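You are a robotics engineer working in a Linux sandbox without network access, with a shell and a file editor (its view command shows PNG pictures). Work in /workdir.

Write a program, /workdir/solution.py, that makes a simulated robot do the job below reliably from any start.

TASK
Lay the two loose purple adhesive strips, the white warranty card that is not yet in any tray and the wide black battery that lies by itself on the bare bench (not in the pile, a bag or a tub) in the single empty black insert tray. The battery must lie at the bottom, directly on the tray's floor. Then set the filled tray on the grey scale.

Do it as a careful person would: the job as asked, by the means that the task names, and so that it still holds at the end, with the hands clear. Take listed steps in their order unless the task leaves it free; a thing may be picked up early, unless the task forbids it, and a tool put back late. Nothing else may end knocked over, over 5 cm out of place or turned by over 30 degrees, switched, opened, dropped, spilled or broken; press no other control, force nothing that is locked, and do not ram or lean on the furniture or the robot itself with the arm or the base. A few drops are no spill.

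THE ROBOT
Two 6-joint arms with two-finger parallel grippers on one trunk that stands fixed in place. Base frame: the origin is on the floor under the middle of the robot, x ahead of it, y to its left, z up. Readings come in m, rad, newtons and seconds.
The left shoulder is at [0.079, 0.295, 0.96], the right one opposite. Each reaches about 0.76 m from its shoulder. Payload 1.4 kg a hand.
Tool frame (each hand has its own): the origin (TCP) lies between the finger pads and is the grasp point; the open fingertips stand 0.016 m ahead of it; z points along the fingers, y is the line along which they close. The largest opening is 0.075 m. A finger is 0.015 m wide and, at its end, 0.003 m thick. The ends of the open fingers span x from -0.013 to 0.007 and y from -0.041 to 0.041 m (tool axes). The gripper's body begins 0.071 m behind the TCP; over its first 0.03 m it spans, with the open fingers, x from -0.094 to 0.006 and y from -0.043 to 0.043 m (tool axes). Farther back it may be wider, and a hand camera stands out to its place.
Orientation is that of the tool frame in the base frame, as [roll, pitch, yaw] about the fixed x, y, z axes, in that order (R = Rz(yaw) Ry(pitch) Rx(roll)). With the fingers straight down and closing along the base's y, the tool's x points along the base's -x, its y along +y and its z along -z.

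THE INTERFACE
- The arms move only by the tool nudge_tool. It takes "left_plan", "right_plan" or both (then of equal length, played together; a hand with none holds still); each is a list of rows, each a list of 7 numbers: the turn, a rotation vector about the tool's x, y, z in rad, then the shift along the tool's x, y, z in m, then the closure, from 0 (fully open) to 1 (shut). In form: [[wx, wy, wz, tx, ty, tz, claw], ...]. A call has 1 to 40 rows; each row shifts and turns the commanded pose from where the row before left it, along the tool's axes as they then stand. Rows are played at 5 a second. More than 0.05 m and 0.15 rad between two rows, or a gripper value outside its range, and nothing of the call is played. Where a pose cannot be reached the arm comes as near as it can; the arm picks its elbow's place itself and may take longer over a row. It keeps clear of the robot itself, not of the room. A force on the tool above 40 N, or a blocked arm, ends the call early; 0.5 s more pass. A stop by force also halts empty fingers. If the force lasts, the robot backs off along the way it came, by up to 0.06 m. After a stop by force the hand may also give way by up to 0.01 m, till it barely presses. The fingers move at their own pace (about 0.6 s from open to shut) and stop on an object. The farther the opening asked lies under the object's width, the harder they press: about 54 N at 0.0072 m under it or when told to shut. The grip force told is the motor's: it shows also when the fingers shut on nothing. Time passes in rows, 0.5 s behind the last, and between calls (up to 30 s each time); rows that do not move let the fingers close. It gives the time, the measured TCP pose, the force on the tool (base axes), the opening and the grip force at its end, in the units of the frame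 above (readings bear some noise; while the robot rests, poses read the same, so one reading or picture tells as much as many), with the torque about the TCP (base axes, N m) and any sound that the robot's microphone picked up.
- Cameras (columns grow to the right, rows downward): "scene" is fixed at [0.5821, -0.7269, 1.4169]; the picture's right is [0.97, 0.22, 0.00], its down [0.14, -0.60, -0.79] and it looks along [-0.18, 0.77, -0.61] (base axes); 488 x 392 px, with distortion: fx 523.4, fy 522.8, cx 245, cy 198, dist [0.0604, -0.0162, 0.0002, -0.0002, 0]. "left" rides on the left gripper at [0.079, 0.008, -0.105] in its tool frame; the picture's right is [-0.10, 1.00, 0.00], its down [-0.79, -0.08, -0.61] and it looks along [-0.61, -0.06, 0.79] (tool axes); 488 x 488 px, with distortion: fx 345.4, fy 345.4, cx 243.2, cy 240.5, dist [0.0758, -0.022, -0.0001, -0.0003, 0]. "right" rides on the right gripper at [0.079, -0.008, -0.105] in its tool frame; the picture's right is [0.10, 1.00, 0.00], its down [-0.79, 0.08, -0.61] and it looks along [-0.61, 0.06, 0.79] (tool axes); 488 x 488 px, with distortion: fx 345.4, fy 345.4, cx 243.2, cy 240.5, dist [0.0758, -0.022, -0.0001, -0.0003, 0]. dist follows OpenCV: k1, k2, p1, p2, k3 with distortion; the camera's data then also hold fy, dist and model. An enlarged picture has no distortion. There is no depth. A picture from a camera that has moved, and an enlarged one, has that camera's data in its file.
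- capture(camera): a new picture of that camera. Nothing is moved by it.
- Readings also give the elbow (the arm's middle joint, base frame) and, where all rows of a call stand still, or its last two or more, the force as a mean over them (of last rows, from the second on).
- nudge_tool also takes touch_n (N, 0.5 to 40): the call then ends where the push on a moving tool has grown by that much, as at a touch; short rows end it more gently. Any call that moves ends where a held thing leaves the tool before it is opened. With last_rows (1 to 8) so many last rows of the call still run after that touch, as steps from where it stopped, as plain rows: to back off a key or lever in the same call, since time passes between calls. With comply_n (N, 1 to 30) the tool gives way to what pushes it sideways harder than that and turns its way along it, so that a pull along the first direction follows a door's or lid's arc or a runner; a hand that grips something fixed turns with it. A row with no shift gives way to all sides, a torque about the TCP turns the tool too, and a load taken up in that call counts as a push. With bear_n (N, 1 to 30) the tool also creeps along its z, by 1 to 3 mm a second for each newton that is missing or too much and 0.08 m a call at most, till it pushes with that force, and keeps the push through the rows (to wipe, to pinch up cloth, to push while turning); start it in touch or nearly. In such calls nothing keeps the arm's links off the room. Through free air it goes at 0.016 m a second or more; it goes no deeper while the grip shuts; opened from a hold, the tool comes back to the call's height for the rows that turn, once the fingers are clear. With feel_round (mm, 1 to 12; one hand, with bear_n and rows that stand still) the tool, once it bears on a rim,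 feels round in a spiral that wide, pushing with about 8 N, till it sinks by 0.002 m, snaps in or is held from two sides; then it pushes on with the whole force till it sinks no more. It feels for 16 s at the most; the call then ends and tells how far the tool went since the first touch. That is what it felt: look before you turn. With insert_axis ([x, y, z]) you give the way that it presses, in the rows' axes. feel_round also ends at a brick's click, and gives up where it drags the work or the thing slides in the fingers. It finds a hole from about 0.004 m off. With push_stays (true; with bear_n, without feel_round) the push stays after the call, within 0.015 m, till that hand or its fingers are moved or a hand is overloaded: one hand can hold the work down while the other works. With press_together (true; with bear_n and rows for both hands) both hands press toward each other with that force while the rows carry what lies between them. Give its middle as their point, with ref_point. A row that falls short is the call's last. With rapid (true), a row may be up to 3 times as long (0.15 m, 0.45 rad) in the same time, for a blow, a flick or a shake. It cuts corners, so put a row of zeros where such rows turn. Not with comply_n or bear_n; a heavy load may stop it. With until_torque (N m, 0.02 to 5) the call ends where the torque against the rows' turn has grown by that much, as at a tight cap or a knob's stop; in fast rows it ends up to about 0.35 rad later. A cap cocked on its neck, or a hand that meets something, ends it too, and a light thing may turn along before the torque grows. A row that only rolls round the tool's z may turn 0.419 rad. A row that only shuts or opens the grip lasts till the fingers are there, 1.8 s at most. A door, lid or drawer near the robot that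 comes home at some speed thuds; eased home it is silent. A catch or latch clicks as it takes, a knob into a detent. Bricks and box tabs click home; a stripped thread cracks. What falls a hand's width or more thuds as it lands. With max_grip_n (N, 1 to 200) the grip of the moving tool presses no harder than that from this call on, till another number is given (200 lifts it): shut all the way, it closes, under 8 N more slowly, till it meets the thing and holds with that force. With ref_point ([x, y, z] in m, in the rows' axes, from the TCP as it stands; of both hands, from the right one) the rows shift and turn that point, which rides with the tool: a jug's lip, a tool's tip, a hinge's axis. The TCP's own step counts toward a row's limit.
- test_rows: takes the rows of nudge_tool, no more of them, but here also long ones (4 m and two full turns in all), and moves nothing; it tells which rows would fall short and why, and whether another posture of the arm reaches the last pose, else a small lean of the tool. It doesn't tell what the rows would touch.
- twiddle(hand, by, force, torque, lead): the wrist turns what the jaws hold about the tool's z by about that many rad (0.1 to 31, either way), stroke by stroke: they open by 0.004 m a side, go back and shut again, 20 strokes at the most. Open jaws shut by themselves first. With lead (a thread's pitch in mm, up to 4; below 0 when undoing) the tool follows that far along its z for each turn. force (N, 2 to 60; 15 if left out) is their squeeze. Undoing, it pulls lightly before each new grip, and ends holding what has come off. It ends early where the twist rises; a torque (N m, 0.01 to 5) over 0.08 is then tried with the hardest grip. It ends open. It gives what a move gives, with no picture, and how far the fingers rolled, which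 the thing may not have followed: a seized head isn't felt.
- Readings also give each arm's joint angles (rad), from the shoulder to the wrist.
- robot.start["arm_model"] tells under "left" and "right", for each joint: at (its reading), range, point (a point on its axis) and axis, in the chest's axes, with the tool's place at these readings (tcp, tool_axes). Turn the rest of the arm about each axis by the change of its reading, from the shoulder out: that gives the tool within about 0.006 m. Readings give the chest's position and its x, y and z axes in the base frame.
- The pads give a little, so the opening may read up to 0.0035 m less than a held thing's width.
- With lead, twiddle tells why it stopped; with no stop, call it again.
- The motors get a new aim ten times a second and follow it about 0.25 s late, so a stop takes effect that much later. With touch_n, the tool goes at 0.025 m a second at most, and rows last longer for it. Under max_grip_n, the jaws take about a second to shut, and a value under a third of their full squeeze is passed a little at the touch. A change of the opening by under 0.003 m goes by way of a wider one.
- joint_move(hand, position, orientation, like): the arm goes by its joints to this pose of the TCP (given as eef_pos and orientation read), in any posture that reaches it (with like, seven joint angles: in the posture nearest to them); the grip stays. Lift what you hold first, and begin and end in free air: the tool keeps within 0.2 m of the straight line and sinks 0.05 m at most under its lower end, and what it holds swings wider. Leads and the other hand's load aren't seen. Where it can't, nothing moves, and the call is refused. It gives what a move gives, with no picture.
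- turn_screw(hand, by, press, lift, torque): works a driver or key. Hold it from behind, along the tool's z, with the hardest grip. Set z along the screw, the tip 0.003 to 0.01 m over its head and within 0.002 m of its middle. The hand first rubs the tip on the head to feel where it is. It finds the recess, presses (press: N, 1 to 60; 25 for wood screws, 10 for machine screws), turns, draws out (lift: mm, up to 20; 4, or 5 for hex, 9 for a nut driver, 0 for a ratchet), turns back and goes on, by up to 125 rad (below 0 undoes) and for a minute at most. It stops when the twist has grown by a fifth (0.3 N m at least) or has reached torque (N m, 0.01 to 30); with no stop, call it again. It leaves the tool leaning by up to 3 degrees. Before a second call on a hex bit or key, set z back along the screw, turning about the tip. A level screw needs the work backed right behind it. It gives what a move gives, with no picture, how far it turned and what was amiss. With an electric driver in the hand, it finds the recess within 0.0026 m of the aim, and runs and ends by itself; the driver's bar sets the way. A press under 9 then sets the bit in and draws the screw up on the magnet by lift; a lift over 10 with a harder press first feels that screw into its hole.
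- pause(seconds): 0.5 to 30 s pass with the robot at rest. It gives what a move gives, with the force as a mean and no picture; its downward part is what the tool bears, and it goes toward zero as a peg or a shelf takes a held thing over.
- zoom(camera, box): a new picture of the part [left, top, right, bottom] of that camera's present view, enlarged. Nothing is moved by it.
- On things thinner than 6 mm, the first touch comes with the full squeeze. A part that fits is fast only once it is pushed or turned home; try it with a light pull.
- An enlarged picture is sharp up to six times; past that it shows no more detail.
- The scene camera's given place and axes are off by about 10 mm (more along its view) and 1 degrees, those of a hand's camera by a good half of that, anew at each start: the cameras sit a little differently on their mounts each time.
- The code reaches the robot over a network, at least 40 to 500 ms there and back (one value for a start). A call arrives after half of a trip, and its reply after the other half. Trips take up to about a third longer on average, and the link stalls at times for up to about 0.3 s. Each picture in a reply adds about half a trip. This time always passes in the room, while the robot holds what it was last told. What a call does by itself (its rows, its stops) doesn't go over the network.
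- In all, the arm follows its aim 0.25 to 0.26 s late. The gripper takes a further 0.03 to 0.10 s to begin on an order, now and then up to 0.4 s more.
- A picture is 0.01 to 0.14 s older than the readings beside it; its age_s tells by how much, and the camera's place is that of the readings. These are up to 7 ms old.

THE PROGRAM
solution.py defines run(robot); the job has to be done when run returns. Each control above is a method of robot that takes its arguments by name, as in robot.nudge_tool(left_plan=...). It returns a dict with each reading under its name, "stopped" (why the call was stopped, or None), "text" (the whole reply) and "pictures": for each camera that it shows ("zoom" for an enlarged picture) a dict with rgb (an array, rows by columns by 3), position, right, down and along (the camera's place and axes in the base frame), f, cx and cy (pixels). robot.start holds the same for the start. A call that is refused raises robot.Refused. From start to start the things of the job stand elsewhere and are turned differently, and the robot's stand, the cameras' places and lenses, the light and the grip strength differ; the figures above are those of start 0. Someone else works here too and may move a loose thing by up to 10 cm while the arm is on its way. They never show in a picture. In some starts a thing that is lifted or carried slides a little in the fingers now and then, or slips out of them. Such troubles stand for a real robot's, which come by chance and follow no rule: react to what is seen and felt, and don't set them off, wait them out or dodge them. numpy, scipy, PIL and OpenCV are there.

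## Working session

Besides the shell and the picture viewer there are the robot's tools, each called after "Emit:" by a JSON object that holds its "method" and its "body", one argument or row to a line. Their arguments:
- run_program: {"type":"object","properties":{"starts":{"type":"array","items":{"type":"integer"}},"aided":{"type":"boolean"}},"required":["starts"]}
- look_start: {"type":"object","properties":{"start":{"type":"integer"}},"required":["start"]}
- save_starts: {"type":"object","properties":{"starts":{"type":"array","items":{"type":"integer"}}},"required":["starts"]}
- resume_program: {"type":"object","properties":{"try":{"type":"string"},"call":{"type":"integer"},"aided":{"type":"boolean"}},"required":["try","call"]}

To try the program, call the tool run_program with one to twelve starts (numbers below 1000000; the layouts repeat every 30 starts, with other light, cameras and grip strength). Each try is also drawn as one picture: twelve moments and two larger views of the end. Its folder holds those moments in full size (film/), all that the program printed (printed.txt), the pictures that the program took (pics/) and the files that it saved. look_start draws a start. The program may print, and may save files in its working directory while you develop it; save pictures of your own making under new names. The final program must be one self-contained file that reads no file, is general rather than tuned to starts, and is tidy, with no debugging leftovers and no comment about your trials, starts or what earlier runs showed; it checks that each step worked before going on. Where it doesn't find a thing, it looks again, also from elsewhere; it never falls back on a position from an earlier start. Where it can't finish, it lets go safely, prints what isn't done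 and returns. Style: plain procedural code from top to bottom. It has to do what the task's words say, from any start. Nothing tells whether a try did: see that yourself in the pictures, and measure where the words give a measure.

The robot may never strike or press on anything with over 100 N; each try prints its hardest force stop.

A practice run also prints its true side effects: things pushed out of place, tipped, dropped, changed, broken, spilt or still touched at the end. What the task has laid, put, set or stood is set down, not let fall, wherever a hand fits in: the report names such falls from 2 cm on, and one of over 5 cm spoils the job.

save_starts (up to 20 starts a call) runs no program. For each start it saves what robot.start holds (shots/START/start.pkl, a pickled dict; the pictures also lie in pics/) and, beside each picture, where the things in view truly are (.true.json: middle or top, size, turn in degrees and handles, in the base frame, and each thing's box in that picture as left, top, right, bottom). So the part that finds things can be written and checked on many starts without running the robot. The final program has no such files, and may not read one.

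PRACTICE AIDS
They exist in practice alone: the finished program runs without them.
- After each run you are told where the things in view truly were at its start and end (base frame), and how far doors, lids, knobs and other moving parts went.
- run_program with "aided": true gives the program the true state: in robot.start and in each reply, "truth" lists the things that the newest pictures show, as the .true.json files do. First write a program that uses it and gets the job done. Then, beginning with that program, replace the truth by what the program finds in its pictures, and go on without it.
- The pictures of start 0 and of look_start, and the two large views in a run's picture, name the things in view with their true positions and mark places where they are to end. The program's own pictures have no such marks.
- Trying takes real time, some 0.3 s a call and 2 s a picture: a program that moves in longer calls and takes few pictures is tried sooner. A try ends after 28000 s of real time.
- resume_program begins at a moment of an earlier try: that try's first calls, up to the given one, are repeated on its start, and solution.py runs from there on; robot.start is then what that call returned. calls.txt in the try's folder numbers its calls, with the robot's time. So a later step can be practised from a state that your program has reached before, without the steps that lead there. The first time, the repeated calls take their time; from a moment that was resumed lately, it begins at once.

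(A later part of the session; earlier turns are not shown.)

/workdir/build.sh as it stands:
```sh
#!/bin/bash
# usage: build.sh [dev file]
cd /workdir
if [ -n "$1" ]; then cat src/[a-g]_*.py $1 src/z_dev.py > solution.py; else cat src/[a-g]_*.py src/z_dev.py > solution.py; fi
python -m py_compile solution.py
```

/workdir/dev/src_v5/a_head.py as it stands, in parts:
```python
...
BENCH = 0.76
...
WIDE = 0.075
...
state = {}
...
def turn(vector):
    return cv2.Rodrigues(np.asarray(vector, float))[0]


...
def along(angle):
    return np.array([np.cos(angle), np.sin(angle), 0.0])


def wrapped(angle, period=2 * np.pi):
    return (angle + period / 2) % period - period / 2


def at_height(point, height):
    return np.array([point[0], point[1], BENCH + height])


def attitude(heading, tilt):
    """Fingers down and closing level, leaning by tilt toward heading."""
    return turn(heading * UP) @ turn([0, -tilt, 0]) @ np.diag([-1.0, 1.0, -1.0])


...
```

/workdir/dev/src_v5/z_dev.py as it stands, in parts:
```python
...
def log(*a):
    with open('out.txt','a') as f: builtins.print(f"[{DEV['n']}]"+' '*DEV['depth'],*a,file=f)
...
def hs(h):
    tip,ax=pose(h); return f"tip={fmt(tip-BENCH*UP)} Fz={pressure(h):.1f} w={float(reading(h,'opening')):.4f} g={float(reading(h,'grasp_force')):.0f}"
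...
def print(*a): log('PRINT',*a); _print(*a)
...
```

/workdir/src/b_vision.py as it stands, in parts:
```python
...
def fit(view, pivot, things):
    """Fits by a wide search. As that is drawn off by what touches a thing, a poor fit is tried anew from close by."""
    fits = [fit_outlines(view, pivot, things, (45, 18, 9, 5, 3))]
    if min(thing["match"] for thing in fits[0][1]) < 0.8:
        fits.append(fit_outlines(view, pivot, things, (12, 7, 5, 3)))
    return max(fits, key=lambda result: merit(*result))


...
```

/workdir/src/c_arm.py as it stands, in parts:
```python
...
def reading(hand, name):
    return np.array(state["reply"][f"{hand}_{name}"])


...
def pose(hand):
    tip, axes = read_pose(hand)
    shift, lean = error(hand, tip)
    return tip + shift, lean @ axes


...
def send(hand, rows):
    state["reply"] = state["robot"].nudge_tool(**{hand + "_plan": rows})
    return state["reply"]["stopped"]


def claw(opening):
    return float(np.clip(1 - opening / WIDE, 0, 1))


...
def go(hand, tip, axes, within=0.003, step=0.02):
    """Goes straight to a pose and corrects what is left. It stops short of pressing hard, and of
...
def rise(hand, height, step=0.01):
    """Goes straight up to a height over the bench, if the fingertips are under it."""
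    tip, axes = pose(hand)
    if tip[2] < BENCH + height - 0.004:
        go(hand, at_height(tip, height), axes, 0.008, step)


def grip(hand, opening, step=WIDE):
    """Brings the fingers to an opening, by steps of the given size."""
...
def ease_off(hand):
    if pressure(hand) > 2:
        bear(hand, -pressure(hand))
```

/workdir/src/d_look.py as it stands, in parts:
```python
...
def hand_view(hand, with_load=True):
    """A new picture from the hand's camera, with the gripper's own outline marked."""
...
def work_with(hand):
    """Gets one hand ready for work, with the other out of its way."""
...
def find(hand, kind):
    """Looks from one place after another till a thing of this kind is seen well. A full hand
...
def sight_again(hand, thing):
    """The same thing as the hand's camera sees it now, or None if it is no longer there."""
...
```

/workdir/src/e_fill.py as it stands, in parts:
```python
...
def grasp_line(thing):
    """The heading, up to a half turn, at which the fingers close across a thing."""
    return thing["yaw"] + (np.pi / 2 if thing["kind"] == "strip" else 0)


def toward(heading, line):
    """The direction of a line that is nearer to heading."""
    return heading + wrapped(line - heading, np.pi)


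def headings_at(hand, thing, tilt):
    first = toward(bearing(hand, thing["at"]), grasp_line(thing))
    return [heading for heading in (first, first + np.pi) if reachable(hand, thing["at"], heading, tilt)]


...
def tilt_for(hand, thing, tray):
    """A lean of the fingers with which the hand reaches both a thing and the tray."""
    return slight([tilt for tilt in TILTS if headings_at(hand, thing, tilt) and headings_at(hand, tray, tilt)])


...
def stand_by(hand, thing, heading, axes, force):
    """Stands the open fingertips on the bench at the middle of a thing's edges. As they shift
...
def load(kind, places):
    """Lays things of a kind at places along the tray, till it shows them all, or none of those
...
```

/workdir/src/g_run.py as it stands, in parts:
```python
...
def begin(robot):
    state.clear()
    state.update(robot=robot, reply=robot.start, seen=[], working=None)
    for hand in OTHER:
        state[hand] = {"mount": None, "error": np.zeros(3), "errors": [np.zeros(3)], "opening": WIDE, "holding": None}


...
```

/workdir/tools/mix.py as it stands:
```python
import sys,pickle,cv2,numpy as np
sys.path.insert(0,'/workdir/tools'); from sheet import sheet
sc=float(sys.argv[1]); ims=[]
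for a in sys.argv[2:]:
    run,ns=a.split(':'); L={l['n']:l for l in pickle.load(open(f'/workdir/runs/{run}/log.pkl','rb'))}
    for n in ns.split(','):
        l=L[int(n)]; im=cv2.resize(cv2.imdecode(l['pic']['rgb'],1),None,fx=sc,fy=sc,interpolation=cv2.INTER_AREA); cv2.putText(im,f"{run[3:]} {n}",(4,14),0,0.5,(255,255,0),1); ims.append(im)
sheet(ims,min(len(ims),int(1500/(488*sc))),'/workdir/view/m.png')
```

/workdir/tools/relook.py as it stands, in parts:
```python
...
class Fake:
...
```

```bash
cd /workdir && cat > tools/census.py <<'E'
import sys,re,os,glob
sys.path.insert(0,'/workdir/tools')
exec(open('/workdir/tools/relook.py').read().split("if __name__")[0])
kindw=sys.argv[1]
for run in sys.argv[2:]:
    run=os.path.basename(run)
    try: L=pickle.load(open(f'/workdir/runs/{run}/log.pkl','rb'))
    except Exception: continue
    lines=open(f'/workdir/runs/{run}/out.txt').read().split('\n')
    caps={l['n']:l for l in L}
    i=0
    for i,line in enumerate(lines):
        m=re.match(r'\[(\d+)\] *> pick \(left <'+kindw+r' ([\d.]+),([-\d.]+) y(-?\d+).*> ([\d.]+) (\d+)\)',line)
        if not m: continue
        j=i
        while '< pick' not in lines[j] and j<len(lines)-1: j+=1
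        seg=lines[i:j+1]
        lb=[s for s in seg if 'left_behind' in s]
        if not lb: continue
        nl=int(re.match(r'\[(\d+)\]',lb[0]).group(1))
        prev=max(n for n in caps if n<nl)
        a,b=caps[prev],caps[nl]
        if 'error' not in a['hand']: continue
        rb=Fake(); rb.pic=dict(a['pic'],rgb=cv2.imdecode(a['pic']['rgb'],1)); h='left'
        state.update(robot=rb,reply=a['state'],seen=list(a['seen'])); state[h]=dict(a['hand'],errors=list(a['hand']['errors']))
        tip,axes=pose(h)
        th=min([t for t in a['seen'] if t['kind']==kindw],key=lambda t:np.linalg.norm(t['at']-tip),default=None)
        if th is None: continue
        v=hand_view(h); ch,(f,)=fit(v,tip,[th])
        axes=turn([ch[0],ch[1],0])@axes
        hd=np.arctan2(-axes[0,1],axes[1,1]); d=f['at']-tip
        name='adhesive strip' if kindw=='strip' else 'warranty card'
        ta=[np.array(t['centre']) for t in a['truth'] or [] if t['name']==name]
        tb=[np.array(t['centre']) for t in b['truth'] or [] if t['name']==name]
        if not ta: continue
        c=min(ta,key=lambda c:np.linalg.norm(c[:2]-tip[:2]))
        tb=[x for x in tb if all(np.linalg.norm(x-o)>0.003 for o in ta if o is not c)]
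        r=min(tb,key=lambda x:np.linalg.norm(x-c),default=None)
        res='gone' if r is None else 'held' if r[2]>0.785 and np.linalg.norm((r-c)[:2])<0.02 else f"OUT {(r-c)@along(hd)*1000:.0f},{(r-c)@along(hd+np.pi/2)*1000:.0f},{(r[2]-.76)*1000:.0f}"
        left='L' if any('held thing' in s for s in seg) else '-'
        s=a['state']; F=np.array(s['left_contact_force']); un=along(hd)@np.array(s['left_moment'])/max(F[2],1)/0.039
        print(f"{run:12s} {prev:3d} h{(tip[2]+ch[2]-BENCH)*1000:4.0f} off{d@along(hd)*1000-2:5.1f} lat{d@along(hd+np.pi/2)*1000:5.1f} yaw{np.degrees(wrapped(grasp_line(f)-hd,np.pi)):5.1f} tilt{np.degrees(np.arcsin(axes[:,2]@along(hd))):3.0f} roll{np.degrees(np.arcsin(axes[2,1])):5.1f} F{F[2]:4.1f} un{un:5.2f} n{sum('press_evenly' in s for s in seg)} {left} {res}")
E
python tools/census.py strip runs/047_* runs/052_* runs/056_* 2>&1 | tee /tmp/census_strip.txt
```

```text
047_start50  115 h   1 off  1.4 lat  0.6 yaw  0.8 tilt 30 roll  0.2 F 6.0 un 0.06 n1 - held
047_start50  146 h   2 off -0.1 lat  0.1 yaw  0.4 tilt 20 roll  0.1 F 5.2 un 0.18 n1 - held
047_start51  154 h   1 off  1.8 lat  1.0 yaw -0.3 tilt 38 roll  0.6 F 5.3 un-0.20 n1 - held
047_start51  192 h   2 off -0.4 lat  0.2 yaw  0.2 tilt 29 roll  0.5 F 5.1 un-0.21 n1 L held
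047_start52  104 h   2 off  1.9 lat -1.9 yaw -0.1 tilt 28 roll  0.5 F 5.4 un-0.05 n1 - held
047_start52  161 h   1 off  2.9 lat  3.1 yaw  0.2 tilt 39 roll  1.0 F 5.9 un 0.19 n3 - OUT 0,0,0
047_start52  197 h   2 off  0.2 lat -2.2 yaw -0.4 tilt 38 roll  0.7 F 6.3 un 0.31 n1 - OUT -2,-11,0
047_start52  230 h   1 off  0.9 lat -0.8 yaw  0.3 tilt 43 roll  0.1 F 5.3 un 0.17 n1 - held
047_start53   92 h   2 off  0.4 lat  1.9 yaw  0.1 tilt 10 roll  0.0 F 5.2 un-0.24 n1 - held
047_start53  128 h   1 off  0.4 lat -1.1 yaw -0.2 tilt 20 roll -0.0 F 4.8 un 0.00 n1 - held
047_start54  100 h   2 off -0.4 lat  0.2 yaw  0.3 tilt 18 roll  0.4 F 5.5 un 0.23 n1 - held
047_start54  136 h   1 off  0.3 lat -1.3 yaw  0.2 tilt 28 roll  0.3 F 5.3 un 0.38 n1 - held
047_start55  126 h   1 off -1.9 lat -0.6 yaw  0.2 tilt 33 roll  0.3 F 5.5 un 0.27 n3 L held
047_start55  161 h   1 off  0.0 lat  0.4 yaw -0.3 tilt 42 roll  0.9 F 4.7 un 0.16 n1 - held
047_start56  131 h   1 off -0.2 lat  1.5 yaw  0.8 tilt 33 roll  0.6 F 5.5 un-0.20 n3 - held
047_start56  170 h   2 off  2.2 lat  0.7 yaw  0.4 tilt 22 roll  0.6 F 6.8 un-0.09 n1 - held
047_start57  110 h   2 off  1.2 lat  0.8 yaw -0.1 tilt 36 roll  0.6 F 5.9 un 0.12 n1 L held
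047_start57  148 h   1 off  1.0 lat -0.5 yaw -0.0 tilt 44 roll  0.2 F 5.8 un 0.38 n1 - held
047_start58   98 h   1 off  2.1 lat -1.3 yaw  0.4 tilt 28 roll  0.1 F 5.8 un-0.16 n1 - held
047_start58  130 h   2 off -0.2 lat  0.1 yaw -0.1 tilt 18 roll  0.0 F 5.2 un 0.26 n1 - held
047_start59  124 h   1 off -1.8 lat -0.4 yaw  0.2 tilt 35 roll  0.1 F 5.6 un-0.17 n3 - held
047_start59  160 h   2 off  1.1 lat -0.7 yaw  0.1 tilt 24 roll -0.4 F 4.9 un 0.35 n1 - OUT -0,5,0
047_start59  191 h   2 off -0.8 lat -0.9 yaw  0.1 tilt 24 roll  0.3 F 5.9 un-0.13 n1 L held
047_start63  107 h   2 off  0.8 lat -0.1 yaw  0.6 tilt 28 roll -0.1 F 6.8 un 0.00 n1 - held
047_start63  139 h   1 off  1.1 lat  0.1 yaw -0.0 tilt 36 roll  0.3 F 5.6 un 0.21 n1 - held
047_start64  100 h   2 off  1.0 lat  0.1 yaw  0.1 tilt 22 roll  0.1 F 5.7 un 0.37 n1 L OUT -3,-0,18
047_start64  131 h   2 off  1.3 lat -0.7 yaw  1.1 tilt 30 roll -0.7 F 5.0 un 0.13 n1 L held
047_start64  164 h   2 off  1.4 lat -1.2 yaw -0.3 tilt 20 roll  0.3 F 4.9 un 0.19 n1 - held
052_start56  109 h   2 off  1.6 lat -1.4 yaw  0.1 tilt 21 roll  0.4 F 7.6 un 0.36 n1 - held
052_start56  145 h   2 off  1.9 lat -1.0 yaw  0.3 tilt 32 roll  0.5 F 5.4 un-0.35 n1 - held
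052_start60  107 h   2 off  0.5 lat -0.6 yaw  0.2 tilt 18 roll  0.0 F 6.0 un 0.32 n1 L held
052_start60  140 h   1 off  1.3 lat -1.4 yaw  0.3 tilt 28 roll  0.0 F 7.2 un 0.13 n1 - held
052_start61  120 h   2 off -1.7 lat -0.7 yaw  0.3 tilt 30 roll  0.5 F 6.7 un-0.06 n2 - OUT -16,2,1
052_start61  155 h   2 off  0.8 lat  0.3 yaw -0.3 tilt 22 roll  0.4 F 6.2 un-0.35 n1 L OUT 31,3,15
052_start61  196 h   4 off  1.5 lat  2.9 yaw -0.3 tilt 24 roll  0.5 F 6.7 un 0.40 n1 - OUT -23,-4,1
052_start61  236 h   4 off -0.1 lat  0.0 yaw -0.2 tilt 18 roll  0.8 F 6.3 un 0.33 n1 - OUT -10,-2,1
052_start61  270 h   2 off -0.8 lat  0.6 yaw -0.1 tilt 15 roll  2.8 F 8.9 un-0.39 n1 L held
052_start62  100 h   2 off  1.9 lat  1.5 yaw  0.5 tilt 18 roll -0.0 F 6.7 un-0.05 n1 - held
052_start62  136 h   2 off  0.1 lat  2.5 yaw  0.4 tilt  8 roll -0.2 F 5.6 un 0.33 n1 - held
052_start65  108 h   1 off -0.5 lat -1.5 yaw -0.0 tilt 33 roll  0.2 F 6.6 un-0.22 n1 - held
052_start65  144 h   2 off  1.6 lat  0.3 yaw  0.3 tilt 21 roll  0.1 F 4.6 un 0.35 n1 - held
052_start66  125 h   1 off  0.0 lat  0.7 yaw  0.4 tilt 18 roll -0.1 F 5.2 un-0.02 n3 - held
052_start66  166 h   1 off -1.1 lat  2.6 yaw  0.5 tilt  8 roll -0.1 F 6.1 un 0.32 n1 - held
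052_start67  107 h   2 off  0.3 lat  0.6 yaw  0.2 tilt  8 roll  0.2 F 5.7 un-0.19 n1 - held
052_start67  142 h   1 off  0.8 lat  0.1 yaw  0.1 tilt 16 roll  0.1 F 4.9 un 0.07 n1 - held
052_start68  107 h   2 off  1.2 lat  0.2 yaw  0.1 tilt 16 roll -0.1 F 5.2 un 0.30 n1 - OUT -1,-0,0
052_start68  158 h   1 off  0.2 lat  2.7 yaw  1.1 tilt 29 roll  0.4 F 5.3 un-0.06 n3 - held
052_start68  193 h   2 off  1.7 lat -1.1 yaw -0.1 tilt 18 roll  0.7 F 6.5 un-0.11 n1 - held
052_start69   99 h   2 off  2.1 lat  0.5 yaw  0.3 tilt 26 roll -0.4 F 6.0 un 0.39 n1 - held
052_start69  135 h   2 off  2.1 lat -1.6 yaw -0.2 tilt 16 roll -0.7 F 6.9 un-0.09 n1 - held
052_start70  101 h   2 off  0.2 lat  0.3 yaw  0.1 tilt 18 roll  0.4 F 5.5 un-0.34 n1 - held
052_start70  131 h   2 off  1.9 lat -1.4 yaw  0.3 tilt 28 roll -0.0 F 7.0 un 0.08 n1 - held
052_start71  113 h   2 off  0.8 lat  0.2 yaw  0.0 tilt 28 roll  0.6 F 5.7 un-0.04 n1 - held
052_start71  153 h   2 off  1.5 lat  1.6 yaw  0.4 tilt 38 roll -0.3 F 5.4 un 0.25 n1 - held
052_start72  144 h   1 off -0.6 lat  1.1 yaw  0.4 tilt 10 roll -0.1 F 7.7 un-0.36 n1 - held
052_start72  176 h   1 off  0.2 lat -0.6 yaw  0.1 tilt 20 roll  0.0 F 5.6 un 0.34 n1 - held
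056_start50  149 h   2 off  1.0 lat -0.6 yaw -0.0 tilt 20 roll  0.3 F 5.4 un 0.01 n1 - held
056_start50  182 h   1 off  0.6 lat  0.6 yaw  0.7 tilt 28 roll  0.1 F 6.3 un 0.23 n1 L held
056_start56  114 h   2 off  1.5 lat -2.0 yaw -0.1 tilt 33 roll  0.7 F 5.3 un-0.13 n1 - held
056_start56  179 h   2 off  1.8 lat  2.4 yaw  0.4 tilt 22 roll  0.6 F 5.3 un-0.29 n3 - OUT -5,-3,17
056_start56  216 h   2 off  1.3 lat -1.0 yaw -0.1 tilt  8 roll  0.5 F 6.5 un 0.06 n1 - held
056_start57  108 h   2 off  0.6 lat -0.3 yaw  0.1 tilt 36 roll  0.4 F 5.6 un 0.35 n1 - OUT 40,7,0
056_start57  159 h   1 off  3.5 lat -1.3 yaw -0.6 tilt 41 roll  0.4 F 5.8 un-0.20 n1 - OUT -33,2,23
056_start59  117 h   2 off -1.1 lat -1.7 yaw  0.1 tilt 24 roll -0.3 F 4.7 un 0.38 n2 - held
056_start59  168 h   1 off -1.9 lat -1.2 yaw  0.0 tilt 34 roll  0.2 F 6.6 un 0.31 n2 - held
056_start66  100 h   1 off  1.0 lat  2.0 yaw  0.7 tilt  7 roll  0.0 F 6.1 un 0.17 n1 - held
056_start66  137 h   1 off  1.9 lat  1.4 yaw  0.3 tilt 16 roll -0.3 F 6.0 un 0.23 n1 - held
056_start67   94 h   2 off  2.1 lat  0.4 yaw  0.2 tilt  8 roll  0.1 F 6.4 un 0.38 n1 - held
056_start67  148 h   2 off  2.4 lat  0.6 yaw  0.0 tilt 16 roll -0.0 F 5.1 un 0.32 n3 - OUT 0,0,0
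056_start67  183 h   2 off  1.7 lat -0.2 yaw -0.1 tilt 18 roll -0.2 F 5.3 un-0.38 n1 - held
056_start71  105 h   2 off  1.4 lat  0.7 yaw  0.1 tilt 28 roll  0.5 F 5.3 un 0.17 n1 - held
056_start71  142 h   2 off  2.0 lat  0.2 yaw  0.0 tilt 38 roll  0.2 F 5.4 un 0.24 n1 - OUT -2,1,0
056_start71  170 h   2 off  0.9 lat -1.6 yaw  0.2 tilt 38 roll  0.9 F 5.5 un-0.32 n1 - held
056_start72  124 h   1 off  0.2 lat  2.5 yaw  0.7 tilt 20 roll -0.3 F 6.7 un 0.13 n3 L held
056_start72  161 h   2 off  2.0 lat  3.0 yaw  0.3 tilt  7 roll -0.0 F 5.7 un 0.13 n1 - OUT -521,-48,0
```

```bash
cd /workdir && cat dev/x20.py; echo ------; cat dev/x21.py; echo ------; cat dev/x22.py; cat tools/res.sh; ls runs/056_start72/film; python - <<'E'
import json
print(json.load(open('/workdir/runs/056_start72/pics/161_left.json')))
E
```

```text
def run(robot):
    s=robot.start
    builtins.print({k:v for k,v in s.items() if k.startswith('right') })
------
def run(robot):
    import pickle
    begin(robot)
    L=pickle.load(open('/workdir/runs/047_start56/log.pkl','rb')); l=[x for x in L if x['n']==274][0]
    state['right']=dict(l['hand']); state['seen']=list(l['seen']); state['working']='right'
    hand='right'
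    spot=at_height([0.642,-0.313],0)
    heading=bearing(hand,spot)
    tilt = slight([tilt for tilt in TILTS if reachable(hand, spot+0.018*UP, heading, tilt)])
    axes=attitude(heading,tilt)
    grip(hand,0)
    go(hand,at_height(spot,0.06),axes,0.005); hand_view(hand); log(truth_now())
    go(hand,at_height(spot,0.03),axes,0.002,0.006)
    touch_down(hand,3); hand_view(hand); log(truth_now())
    ease_off(hand); rise(hand,0.07); hand_view(hand); log(truth_now())
    overlook(hand,spot); hand_view(hand); log(truth_now())
------
RUN,N,ARGS='052_start56',203,(1,0.873,0.349)
def brief():
    T=[t for t in DEV.get('last',[]) if 'centre' in t and t['centre'][1]<0.5]
    tr=[t for t in T if t['name']=='insert tray']
    if not tr: return 'no tray'
    c=np.array(tr[0]['centre']); s=f"tray{tr[0]['centre']} y{tr[0]['yaw']} t{tr[0]['tilt']} foot{tr[0]['foot_top_z']} "
    for t in T:
        if t['name'] in('wide battery','warranty card','adhesive strip'):
            d=(np.array(t['centre'])-c)@turn(np.radians(tr[0]['yaw'])*UP)*1000
            s+=f"{t['name'].split()[-1][:4]}({d[0]:.0f},{d[1]:.0f},{d[2]:.0f}"+(f" top{(t['top_z']-c[2])*1000:.0f}" if 'top_z' in t else '')+') '
    return s
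_send=send
def send(hand,rows):
    r=_send(hand,rows); state['robot'].capture(camera=hand); log(hs(hand),'F',reading(hand,'contact_force'),'M',fmt(reading(hand,'moment')),brief()); return r
def run(robot):
    import pickle
    begin(robot)
    L=pickle.load(open(f'/workdir/runs/{RUN}/log.pkl','rb')); l=[x for x in L if x['n']==N][0]
    state['right']=dict(l['hand']); state['seen']=list(l['seen']); state['working']='right'; state['tray']=l['tray']
    hand='right'; side,heading,tilt=ARGS; raised=0
    tray=sight_again(hand,state['seen'][0]); log(brief())
    spot = wall(tray["at"], heading, side)
    go(hand, at_height(spot, 0.005 + raised), attitude(heading, tilt), 0.002, 0.006)
    touch_down(hand, 3)
    grip(hand, 0, 0.006)
    take_hold(hand, "tray", box(tray, 0.097, 0.053, 0, 0.014))
    for _ in range(2): send(hand,[[0]*6+[1]]*10)
    bear(hand, -pressure(hand) - 2)
    for height in (0.014 + raised, LIFT):
        go(hand, at_height(spot, height), attitude(heading, tilt), 0.005, 0.006)
#!/bin/bash
for r in "$@"; do echo == $r; grep "RES\|STOPPED\|Error" /workdir/runs/$r/out.txt | sed 's/.*STOPPED stopped in row \([0-9]*\) (left hand): the held thing.*/L\1/; s/^.*RES//; s/ sp[0-9/]*//g; s/| #[0-9]* /| /g; s/ top[0-9]* |/ |/g; s/| p[-0-9]* dz[-0-9]* top/| top/; s/strip/s/; s/card/c/; s/, /,/' | awk '/^L/{printf "%s ",$0; next}{print}' | cut -c1-100; done
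00_0s.png
01_27s.png
02_50s.png
03_77s.png
04_101s.png
05_132s.png
06_167s.png
07_208s.png
08_259s.png
09_322s.png
10_400s.png
11_489s.png
{'position': [0.2694, 0.2346, 0.8796], 'right': [0.7599, 0.6491, 0.0354], 'down': [0.2768, -0.3725, 0.8858], 'along': [0.5882, -0.6633, -0.4627], 'f': 345.4, 'cx': 243.2, 'cy': 240.5, 'fy': 345.4, 'dist': [0.0758, -0.022, -0.0001, -0.0003, 0], 'model': 'radial', 'age_s': 0.049}
```

```bash
cd /workdir && cat > dev/x23.py <<'E'
RUN,N='056_start72',161
def strips():
    return ' '.join(f"{t['centre']} top{t['top_z']}" for t in DEV.get('last',[]) if t['name']=='adhesive strip')
def run(robot):
    import pickle
    begin(robot)
    L=pickle.load(open(f'/workdir/runs/{RUN}/log.pkl','rb')); l=[x for x in L if x['n']==N][0]
    hand='left'
    state[hand]=dict(l['hand']); state['seen']=list(l['seen']); state['working']=hand; state['tray']=l['tray']
    for w in (0.063,0.058,0.054,0.050,0.045):
        grip(hand,w,0.003); hand_view(hand); log(hs(hand),strips())
    ease_off(hand); hand_view(hand); log(hs(hand),strips())
    rise(hand,0.035); hand_view(hand); log(hs(hand),strips())
E
./build.sh dev/x23.py
```

```text
(no output)
```

Emit:
{"method": "resume_program", "body": {
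  "try": "056_start72",
  "call": 161,
  "aided": true
}}

```text
start 72: the program ran to its end; ended at 276 s after 16 calls; force stops 0; side effects: strip is still touched; picture: runs/057_start72/film.png
truly, at the start (base frame, m): wide battery middle [0.481, 0.014, 0.762], turned -45.0 degrees; insert top [0.359, 0.15, 0.762], turned -45.0 degrees; adhesive strip middle [0.534, 0.18, 0.76], its own corners [[0.503, 0.174, 0.76], [0.522, 0.151, 0.76], [0.565, 0.186, 0.76], [0.546, 0.21, 0.76]], 100% lying open; adhesive strip middle [0.569, 0.152, 0.76], its own corners [[0.54, 0.141, 0.76], [0.562, 0.121, 0.76], [0.599, 0.163, 0.76], [0.576, 0.183, 0.76]], 100% lying open; warranty card middle [0.488, 0.233, 0.76], its own corners [[0.44, 0.226, 0.76], [0.489, 0.185, 0.76], [0.536, 0.24, 0.76], [0.487, 0.281, 0.76]], 100% lying open; insert tray middle [0.361, 0.148, 0.767], turned -45.0 degrees; check scale middle [0.583, -0.173, 0.769], turned 76.0 degrees; phone battery middle [0.566, 0.44, 0.821], turned -173.0 degrees; phone battery middle [0.568, 0.441, 0.816], turned -170.0 degrees; phone battery middle [0.567, 0.436, 0.807], turned -165.0 degrees; phone battery middle [0.569, 0.44, 0.812], turned -169.0 degrees; phone battery middle [0.571, 0.438, 0.803], turned -164.0 degrees; phone battery middle [0.571, 0.434, 0.794], turned -156.0 degrees; phone battery middle [0.571, 0.438, 0.798], turned -163.0 degrees; phone battery middle [0.571, 0.432, 0.789], turned -157.0 degrees; phone battery middle [0.571, 0.43, 0.785], turned -157.0 degrees
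truly, at the end (base frame, m): wide battery middle [0.359, 0.15, 0.764], turned -44.0 degrees; insert top [0.359, 0.15, 0.762], turned -45.0 degrees; adhesive strip middle [0.528, 0.178, 0.807], its own corners [[0.501, 0.175, 0.798], [0.52, 0.152, 0.8], [0.555, 0.179, 0.799], [0.536, 0.203, 0.797]], 93% lying open; adhesive strip middle [0.351, 0.157, 0.767], its own corners [[0.32, 0.149, 0.767], [0.34, 0.127, 0.767], [0.381, 0.165, 0.767], [0.361, 0.187, 0.767]], 100% lying open; warranty card middle [0.364, 0.145, 0.766], its own corners [[0.361, 0.193, 0.766], [0.316, 0.148, 0.766], [0.367, 0.097, 0.766], [0.412, 0.143, 0.766]], 100% lying open; insert tray middle [0.361, 0.149, 0.767], turned -45.0 degrees; check scale middle [0.583, -0.173, 0.769], turned 76.0 degrees; phone battery middle [0.645, 0.098, 0.765], turned 45.0 degrees; returns tub middle [0.661, 0.081, 0.785], turned -45.0 degrees; phone battery middle [0.677, 0.065, 0.765], turned 46.0 degrees; phone battery middle [0.571, 0.428, 0.776], turned -151.0 degrees; phone battery middle [0.571, 0.43, 0.785], turned -157.0 degrees; phone battery middle [0.571, 0.428, 0.771], turned -150.0 degrees; phone battery middle [0.571, 0.43, 0.78], turned -154.0 degrees; phone battery middle [0.571, 0.432, 0.789], turned -157.0 degrees; phone battery middle [0.571, 0.434, 0.794], turned -156.0 degrees
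truly, parts that move: check scale tare button slides from 0 (shut) to 2 (open) mm: -0 at the start, -0 to -0 on the way, -0 at the end
```

```bash
cd /workdir && cat runs/057_start72/out.txt | cut -c1-200; python tools/mix.py 0.75 057_start72:3,5,7,9,11,13,16 2>&1 | tail -1; python - <<'E'
import pickle
print([l['n'] for l in pickle.load(open('/workdir/runs/057_start72/log.pkl','rb'))])
E
```

```text
[2] tip=[0.533,0.168,-0.001] Fz=6.0 w=0.0634 g=2 [0.532, 0.181, 0.76] top0.76 [0.351, 0.157, 0.767] top0.767
[4] tip=[0.533,0.168,-0.001] Fz=6.0 w=0.0580 g=2 [0.53, 0.178, 0.76] top0.76 [0.351, 0.157, 0.767] top0.767
[6] tip=[0.532,0.168,-0.002] Fz=5.8 w=0.0529 g=2 [0.53, 0.179, 0.768] top0.773 [0.351, 0.157, 0.767] top0.767
[8] tip=[0.532,0.168,-0.002] Fz=5.4 w=0.0481 g=2 [0.53, 0.178, 0.773] top0.78 [0.351, 0.157, 0.767] top0.767
[10] tip=[0.532,0.169,-0.002] Fz=5.2 w=0.0433 g=2 [0.529, 0.178, 0.774] top0.782 [0.351, 0.157, 0.767] top0.767
[12] tip=[0.532,0.168,-0.001] Fz=2.8 w=0.0437 g=0 [0.529, 0.178, 0.774] top0.782 [0.351, 0.157, 0.767] top0.767
[15] tip=[0.531,0.168,0.034] Fz=-0.9 w=0.0439 g=0 [0.528, 0.178, 0.806] top0.813 [0.351, 0.157, 0.767] top0.767
[15] END cpu 0 batt[0.359, 0.15, 0.764] y-44 t0 stri[0.528, 0.178, 0.806] top0.813 stri[0.351, 0.157, 0.767] top0.767 card[0.364, 0.145, 0.766] top0.766 tray[0.361, 0.149, 0.767] y-45 t0
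KeyError: 3
[2, 4, 6, 8, 10, 12, 15]
```

```bash
cd /workdir && cat > dev/x23.py <<'E'
RUN,N='056_start72',161
def strips():
    return ' '.join(f"{t['centre']} top{t['top_z']}" for t in DEV.get('last',[]) if t['name']=='adhesive strip')
def run(robot):
    import pickle
    begin(robot)
    L=pickle.load(open(f'/workdir/runs/{RUN}/log.pkl','rb')); l=[x for x in L if x['n']==N][0]
    hand='left'
    state[hand]=dict(l['hand']); state['seen']=list(l['seen']); state['working']=hand; state['tray']=l['tray']
    hand_view(hand); log(hs(hand),strips())
    ease_off(hand); hand_view(hand); log(hs(hand),strips())
    rise(hand,0.035); hand_view(hand); log(hs(hand),strips())
E
./build.sh dev/x23.py
```

```text
(no output)
```

Emit:
{"method": "resume_program", "body": {
  "try": "056_start72",
  "call": 162,
  "aided": true
}}

```text
start 72: the program ran to its end; ended at 269 s after 7 calls; force stops 0; side effects: none; picture: runs/058_start72/film.png
truly, at the start (base frame, m): wide battery middle [0.481, 0.014, 0.762], turned -45.0 degrees; insert top [0.359, 0.15, 0.762], turned -45.0 degrees; adhesive strip middle [0.534, 0.18, 0.76], its own corners [[0.503, 0.174, 0.76], [0.522, 0.151, 0.76], [0.565, 0.186, 0.76], [0.546, 0.21, 0.76]], 100% lying open; adhesive strip middle [0.569, 0.152, 0.76], its own corners [[0.54, 0.141, 0.76], [0.562, 0.121, 0.76], [0.599, 0.163, 0.76], [0.576, 0.183, 0.76]], 100% lying open; warranty card middle [0.488, 0.233, 0.76], its own corners [[0.44, 0.226, 0.76], [0.489, 0.185, 0.76], [0.536, 0.24, 0.76], [0.487, 0.281, 0.76]], 100% lying open; insert tray middle [0.361, 0.148, 0.767], turned -45.0 degrees; check scale middle [0.583, -0.173, 0.769], turned 76.0 degrees; phone battery middle [0.566, 0.44, 0.821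], turned -173.0 degrees; phone battery middle [0.568, 0.441, 0.816], turned -170.0 degrees; phone battery middle [0.567, 0.436, 0.807], turned -165.0 degrees; phone battery middle [0.569, 0.44, 0.812], turned -169.0 degrees; phone battery middle [0.571, 0.438, 0.803], turned -164.0 degrees; phone battery middle [0.571, 0.434, 0.794], turned -156.0 degrees; phone battery middle [0.571, 0.438, 0.798], turned -163.0 degrees; phone battery middle [0.571, 0.432, 0.789], turned -157.0 degrees; phone battery middle [0.571, 0.43, 0.785], turned -157.0 degrees
truly, at the end (base frame, m): wide battery middle [0.359, 0.15, 0.764], turned -44.0 degrees; insert top [0.359, 0.15, 0.762], turned -45.0 degrees; adhesive strip middle [0.167, 0.553, 0.76], its own corners [[0.196, 0.566, 0.76], [0.172, 0.584, 0.76], [0.138, 0.54, 0.76], [0.162, 0.522, 0.76]], 100% lying open; adhesive strip middle [0.351, 0.157, 0.767], its own corners [[0.32, 0.149, 0.767], [0.34, 0.127, 0.767], [0.381, 0.165, 0.767], [0.361, 0.187, 0.767]], 100% lying open; warranty card middle [0.364, 0.145, 0.766], its own corners [[0.361, 0.193, 0.766], [0.316, 0.148, 0.766], [0.367, 0.097, 0.766], [0.412, 0.143, 0.766]], 100% lying open; insert tray middle [0.361, 0.149, 0.767], turned -45.0 degrees; check scale middle [0.583, -0.173, 0.769], turned 76.0 degrees; phone battery middle [0.645, 0.098, 0.765], turned 45.0 degrees; returns tub middle [0.661, 0.081, 0.785], turned -45.0 degrees; phone battery middle [0.677, 0.065, 0.765], turned 46.0 degrees; phone battery middle [0.571, 0.428, 0.776], turned -151.0 degrees; phone battery middle [0.571, 0.43, 0.785], turned -157.0 degrees; phone battery middle [0.571, 0.428, 0.771], turned -150.0 degrees; phone battery middle [0.571, 0.43, 0.78], turned -154.0 degrees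; phone battery middle [0.571, 0.432, 0.789], turned -157.0 degrees; phone battery middle [0.571, 0.434, 0.794], turned -156.0 degrees
```

```bash
cd /workdir && cat runs/058_start72/out.txt | cut -c1-200
```

```text
[1] tip=[0.533,0.168,-0.002] Fz=6.0 w=0.0452 g=2 [0.352, 0.366, 0.76] top0.76 [0.351, 0.157, 0.767] top0.767
[3] tip=[0.537,0.171,0.000] Fz=3.3 w=0.0746 g=0 [0.238, 0.484, 0.76] top0.76 [0.351, 0.157, 0.767] top0.767
[6] tip=[0.536,0.170,0.036] Fz=-1.8 w=0.0747 g=0 [0.167, 0.553, 0.76] top0.76 [0.351, 0.157, 0.767] top0.767
[6] END cpu 0 batt[0.359, 0.15, 0.764] y-44 t0 stri[0.167, 0.553, 0.76] top0.76 stri[0.351, 0.157, 0.767] top0.767 card[0.364, 0.145, 0.766] top0.766 tray[0.361, 0.149, 0.767] y-45 t0
```

```bash
cd /workdir && cat > dev/x23.py <<'E'
RUN,N,K='056_start72',161,7
def strips():
    return ' '.join(f"{t['centre']} top{t['top_z']} {t['own_corners']}" for t in DEV.get('last',[]) if t['name']=='adhesive strip' and t['centre'][0]>0.36)
def run(robot):
    import pickle
    begin(robot)
    L=pickle.load(open(f'/workdir/runs/{RUN}/log.pkl','rb')); l=[x for x in L if x['n']==N][0]
    hand='left'
    state[hand]=dict(l['hand']); state['seen']=list(l['seen']); state['working']=hand; state['tray']=l['tray']
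    now=0.0747; opening=0.045
    widths = np.linspace(now, opening, int(abs(opening - now) / 0.003) + 2)[1:]
    send(hand, [[0] * 6 + [claw(width)] for width in widths[:K]])
    for _ in range(3): hand_view(hand); log(hs(hand),strips())
E
./build.sh dev/x23.py
```

```text
(no output)
```

Emit:
{"method": "resume_program", "body": {
  "try": "056_start72",
  "call": 161,
  "aided": true
}}

```text
start 72: the program ran to its end; ended at 263 s after 5 calls; force stops 0; side effects: strip is still touched; picture: runs/059_start72/film.png
truly, at the start (base frame, m): wide battery middle [0.481, 0.014, 0.762], turned -45.0 degrees; insert top [0.359, 0.15, 0.762], turned -45.0 degrees; adhesive strip middle [0.534, 0.18, 0.76], its own corners [[0.503, 0.174, 0.76], [0.522, 0.151, 0.76], [0.565, 0.186, 0.76], [0.546, 0.21, 0.76]], 100% lying open; adhesive strip middle [0.569, 0.152, 0.76], its own corners [[0.54, 0.141, 0.76], [0.562, 0.121, 0.76], [0.599, 0.163, 0.76], [0.576, 0.183, 0.76]], 100% lying open; warranty card middle [0.488, 0.233, 0.76], its own corners [[0.44, 0.226, 0.76], [0.489, 0.185, 0.76], [0.536, 0.24, 0.76], [0.487, 0.281, 0.76]], 100% lying open; insert tray middle [0.361, 0.148, 0.767], turned -45.0 degrees; check scale middle [0.583, -0.173, 0.769], turned 76.0 degrees; phone battery middle [0.566, 0.44, 0.821], turned -173.0 degrees; phone battery middle [0.568, 0.441, 0.816], turned -170.0 degrees; phone battery middle [0.567, 0.436, 0.807], turned -165.0 degrees; phone battery middle [0.569, 0.44, 0.812], turned -169.0 degrees; phone battery middle [0.571, 0.438, 0.803], turned -164.0 degrees; phone battery middle [0.571, 0.434, 0.794], turned -156.0 degrees; phone battery middle [0.571, 0.438, 0.798], turned -163.0 degrees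; phone battery middle [0.571, 0.432, 0.789], turned -157.0 degrees; phone battery middle [0.571, 0.43, 0.785], turned -157.0 degrees
truly, at the end (base frame, m): wide battery middle [0.359, 0.15, 0.764], turned -44.0 degrees; adhesive strip middle [0.529, 0.179, 0.768], its own corners [[0.499, 0.175, 0.762], [0.518, 0.152, 0.761], [0.559, 0.182, 0.764], [0.541, 0.206, 0.762]], 100% lying open; adhesive strip middle [0.351, 0.157, 0.767], its own corners [[0.32, 0.149, 0.767], [0.34, 0.127, 0.767], [0.381, 0.165, 0.767], [0.361, 0.187, 0.767]], 100% lying open; warranty card middle [0.364, 0.145, 0.766], its own corners [[0.361, 0.193, 0.766], [0.316, 0.148, 0.766], [0.367, 0.097, 0.766], [0.412, 0.143, 0.766]], 100% lying open; insert tray middle [0.361, 0.149, 0.767], turned -45.0 degrees; check scale middle [0.583, -0.173, 0.769], turned 76.0 degrees; phone battery middle [0.645, 0.098, 0.765], turned 45.0 degrees; returns tub middle [0.661, 0.081, 0.785], turned -45.0 degrees; phone battery middle [0.677, 0.065, 0.765], turned 46.0 degrees; phone battery middle [0.571, 0.428, 0.776], turned -151.0 degrees; phone battery middle [0.571, 0.428, 0.771], turned -150.0 degrees; phone battery middle [0.571, 0.43, 0.785], turned -157.0 degrees; phone battery middle [0.571, 0.43, 0.78], turned -154.0 degrees; phone battery middle [0.571, 0.432, 0.789], turned -157.0 degrees; phone battery middle [0.571, 0.434, 0.794], turned -156.0 degrees; phone battery middle [0.567, 0.436, 0.807], turned -165.0 degrees
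```

```bash
cd /workdir && cat runs/059_start72/out.txt | cut -c1-250
```

```text
[2] tip=[0.532,0.169,-0.001] Fz=4.5 w=0.0525 g=0 [0.53, 0.178, 0.767] top0.773 [[0.5, 0.175, 0.764], [0.518, 0.152, 0.76], [0.559, 0.182, 0.761], [0.541, 0.206, 0.761]]
[3] tip=[0.532,0.169,-0.001] Fz=4.5 w=0.0525 g=0 [0.53, 0.179, 0.764] top0.768 [[0.499, 0.174, 0.762], [0.517, 0.15, 0.761], [0.561, 0.183, 0.763], [0.542, 0.207, 0.76]]
[4] tip=[0.532,0.169,-0.001] Fz=4.5 w=0.0525 g=0 [0.529, 0.179, 0.768] top0.773 [[0.499, 0.175, 0.762], [0.518, 0.152, 0.761], [0.559, 0.182, 0.764], [0.541, 0.206, 0.762]]
[4] END cpu 0 batt[0.359, 0.15, 0.764] y-44 t0 stri[0.529, 0.179, 0.768] top0.773 stri[0.351, 0.157, 0.767] top0.767 card[0.364, 0.145, 0.766] top0.766 tray[0.361, 0.149, 0.767] y-45 t0
```

```bash
cd /workdir && cat > dev/x24.py <<'E'
import random
def true_strip(tip):
    T=[t for t in DEV.get('last',[]) if t['name']=='adhesive strip']
    return min(T,key=lambda t:np.linalg.norm(np.array(t['centre'])[:2]-tip[:2]),default=None)
def rows_to(widths): return [[0]*6+[claw(w)] for w in widths]
def close_A(hand): grip(hand,0.045,0.003)
def close_B(hand):
    state[hand]['opening']=0.045
    send(hand,rows_to([0.071,0.067,0.064,*np.arange(0.063,0.0525,-0.001),*[0.053]*6,*np.arange(0.052,0.0445,-0.0015),0.045,0.045]))
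def close_C(hand):
    state[hand]['opening']=0.045
    send(hand,rows_to([0.071,0.067,0.064,0.062,0.045,0.045]))
VARIANTS={'A':close_A,'B':close_B,'C':close_C}
def run(robot):
    begin(robot); hand=work_with('left'); rng=random.Random(int(robot.start['left_eef_pos'][0]*1e4)); names=list(VARIANTS); k=rng.randrange(len(names))
    thing=None
    for cycle in range(12):
        if thing is None or cycle==6:
            old=thing
            view,thing=find(hand,'strip')
            if thing is None: return
            if old is not None:
                others=[t for t in state['seen'] if t['kind']=='strip' and np.linalg.norm(t['at']-old['at'])>0.025]
                thing=others[0] if others else thing
            tilt=tilt_for(hand,thing,state['tray'])
            if tilt is None: return
            heading=headings_at(hand,thing,tilt)[0]; grip(hand,WIDE)
            for height in (0.036,0.014):
                go(hand,at_height(thing['at'],height),attitude(heading,tilt),height/6)
                thing=sight_again(hand,thing) or thing; heading=toward(heading,grasp_line(thing))
        axes=attitude(heading,tilt)
        stand_by(hand,dict(thing,at=thing['at']+rng.uniform(-.002,.002)*along(heading+np.pi/2)),heading,axes,6)
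        tip=pose(hand)[0]; a=true_strip(tip); seen=state['seen']
        s=min([t for t in seen if t['kind']=='strip'],key=lambda t:np.linalg.norm(t['at']-tip)); d0=s['at']-tip
        name=names[(k+cycle)%len(names)]; VARIANTS[name](hand)
        hand_view(hand); b=true_strip(tip); tip2=pose(hand)[0]
        state['robot'].pause(seconds=0.7); hand_view(hand); c=true_strip(tip)
        f,y=along(heading),along(heading+np.pi/2)
        def rel(t):
            if t is None: return 'gone'
            d=np.array(t['centre'])-a['centre']-(tip2-tip); C=np.array(t['own_corners'])
            return f"d{d@f*1000:5.1f} {d@y*1000:5.1f} top{(t['top_z']-.76)*1000:3.0f} cz{(C[:,2].max()-.76)*1000:3.0f}"
        log(f"RES {name} c{cycle:2d} tilt{np.degrees(tilt):3.0f} off{d0@f*1000-2:5.1f} lat{d0@y*1000:5.1f} top0 {(a['top_z']-.76)*1000:.0f} w{reading(hand,'opening')*1000:.0f} |",rel(b),'|',rel(c))
        grip(hand,0.060,0.002); state['robot'].pause(seconds=0.5); grip(hand,WIDE); ease_off(hand); rise(hand,0.014)
        thing=sight_again(hand,thing)
        if thing: heading=toward(heading,grasp_line(thing))
E
./build.sh dev/x24.py
```

```text
(no output)
```

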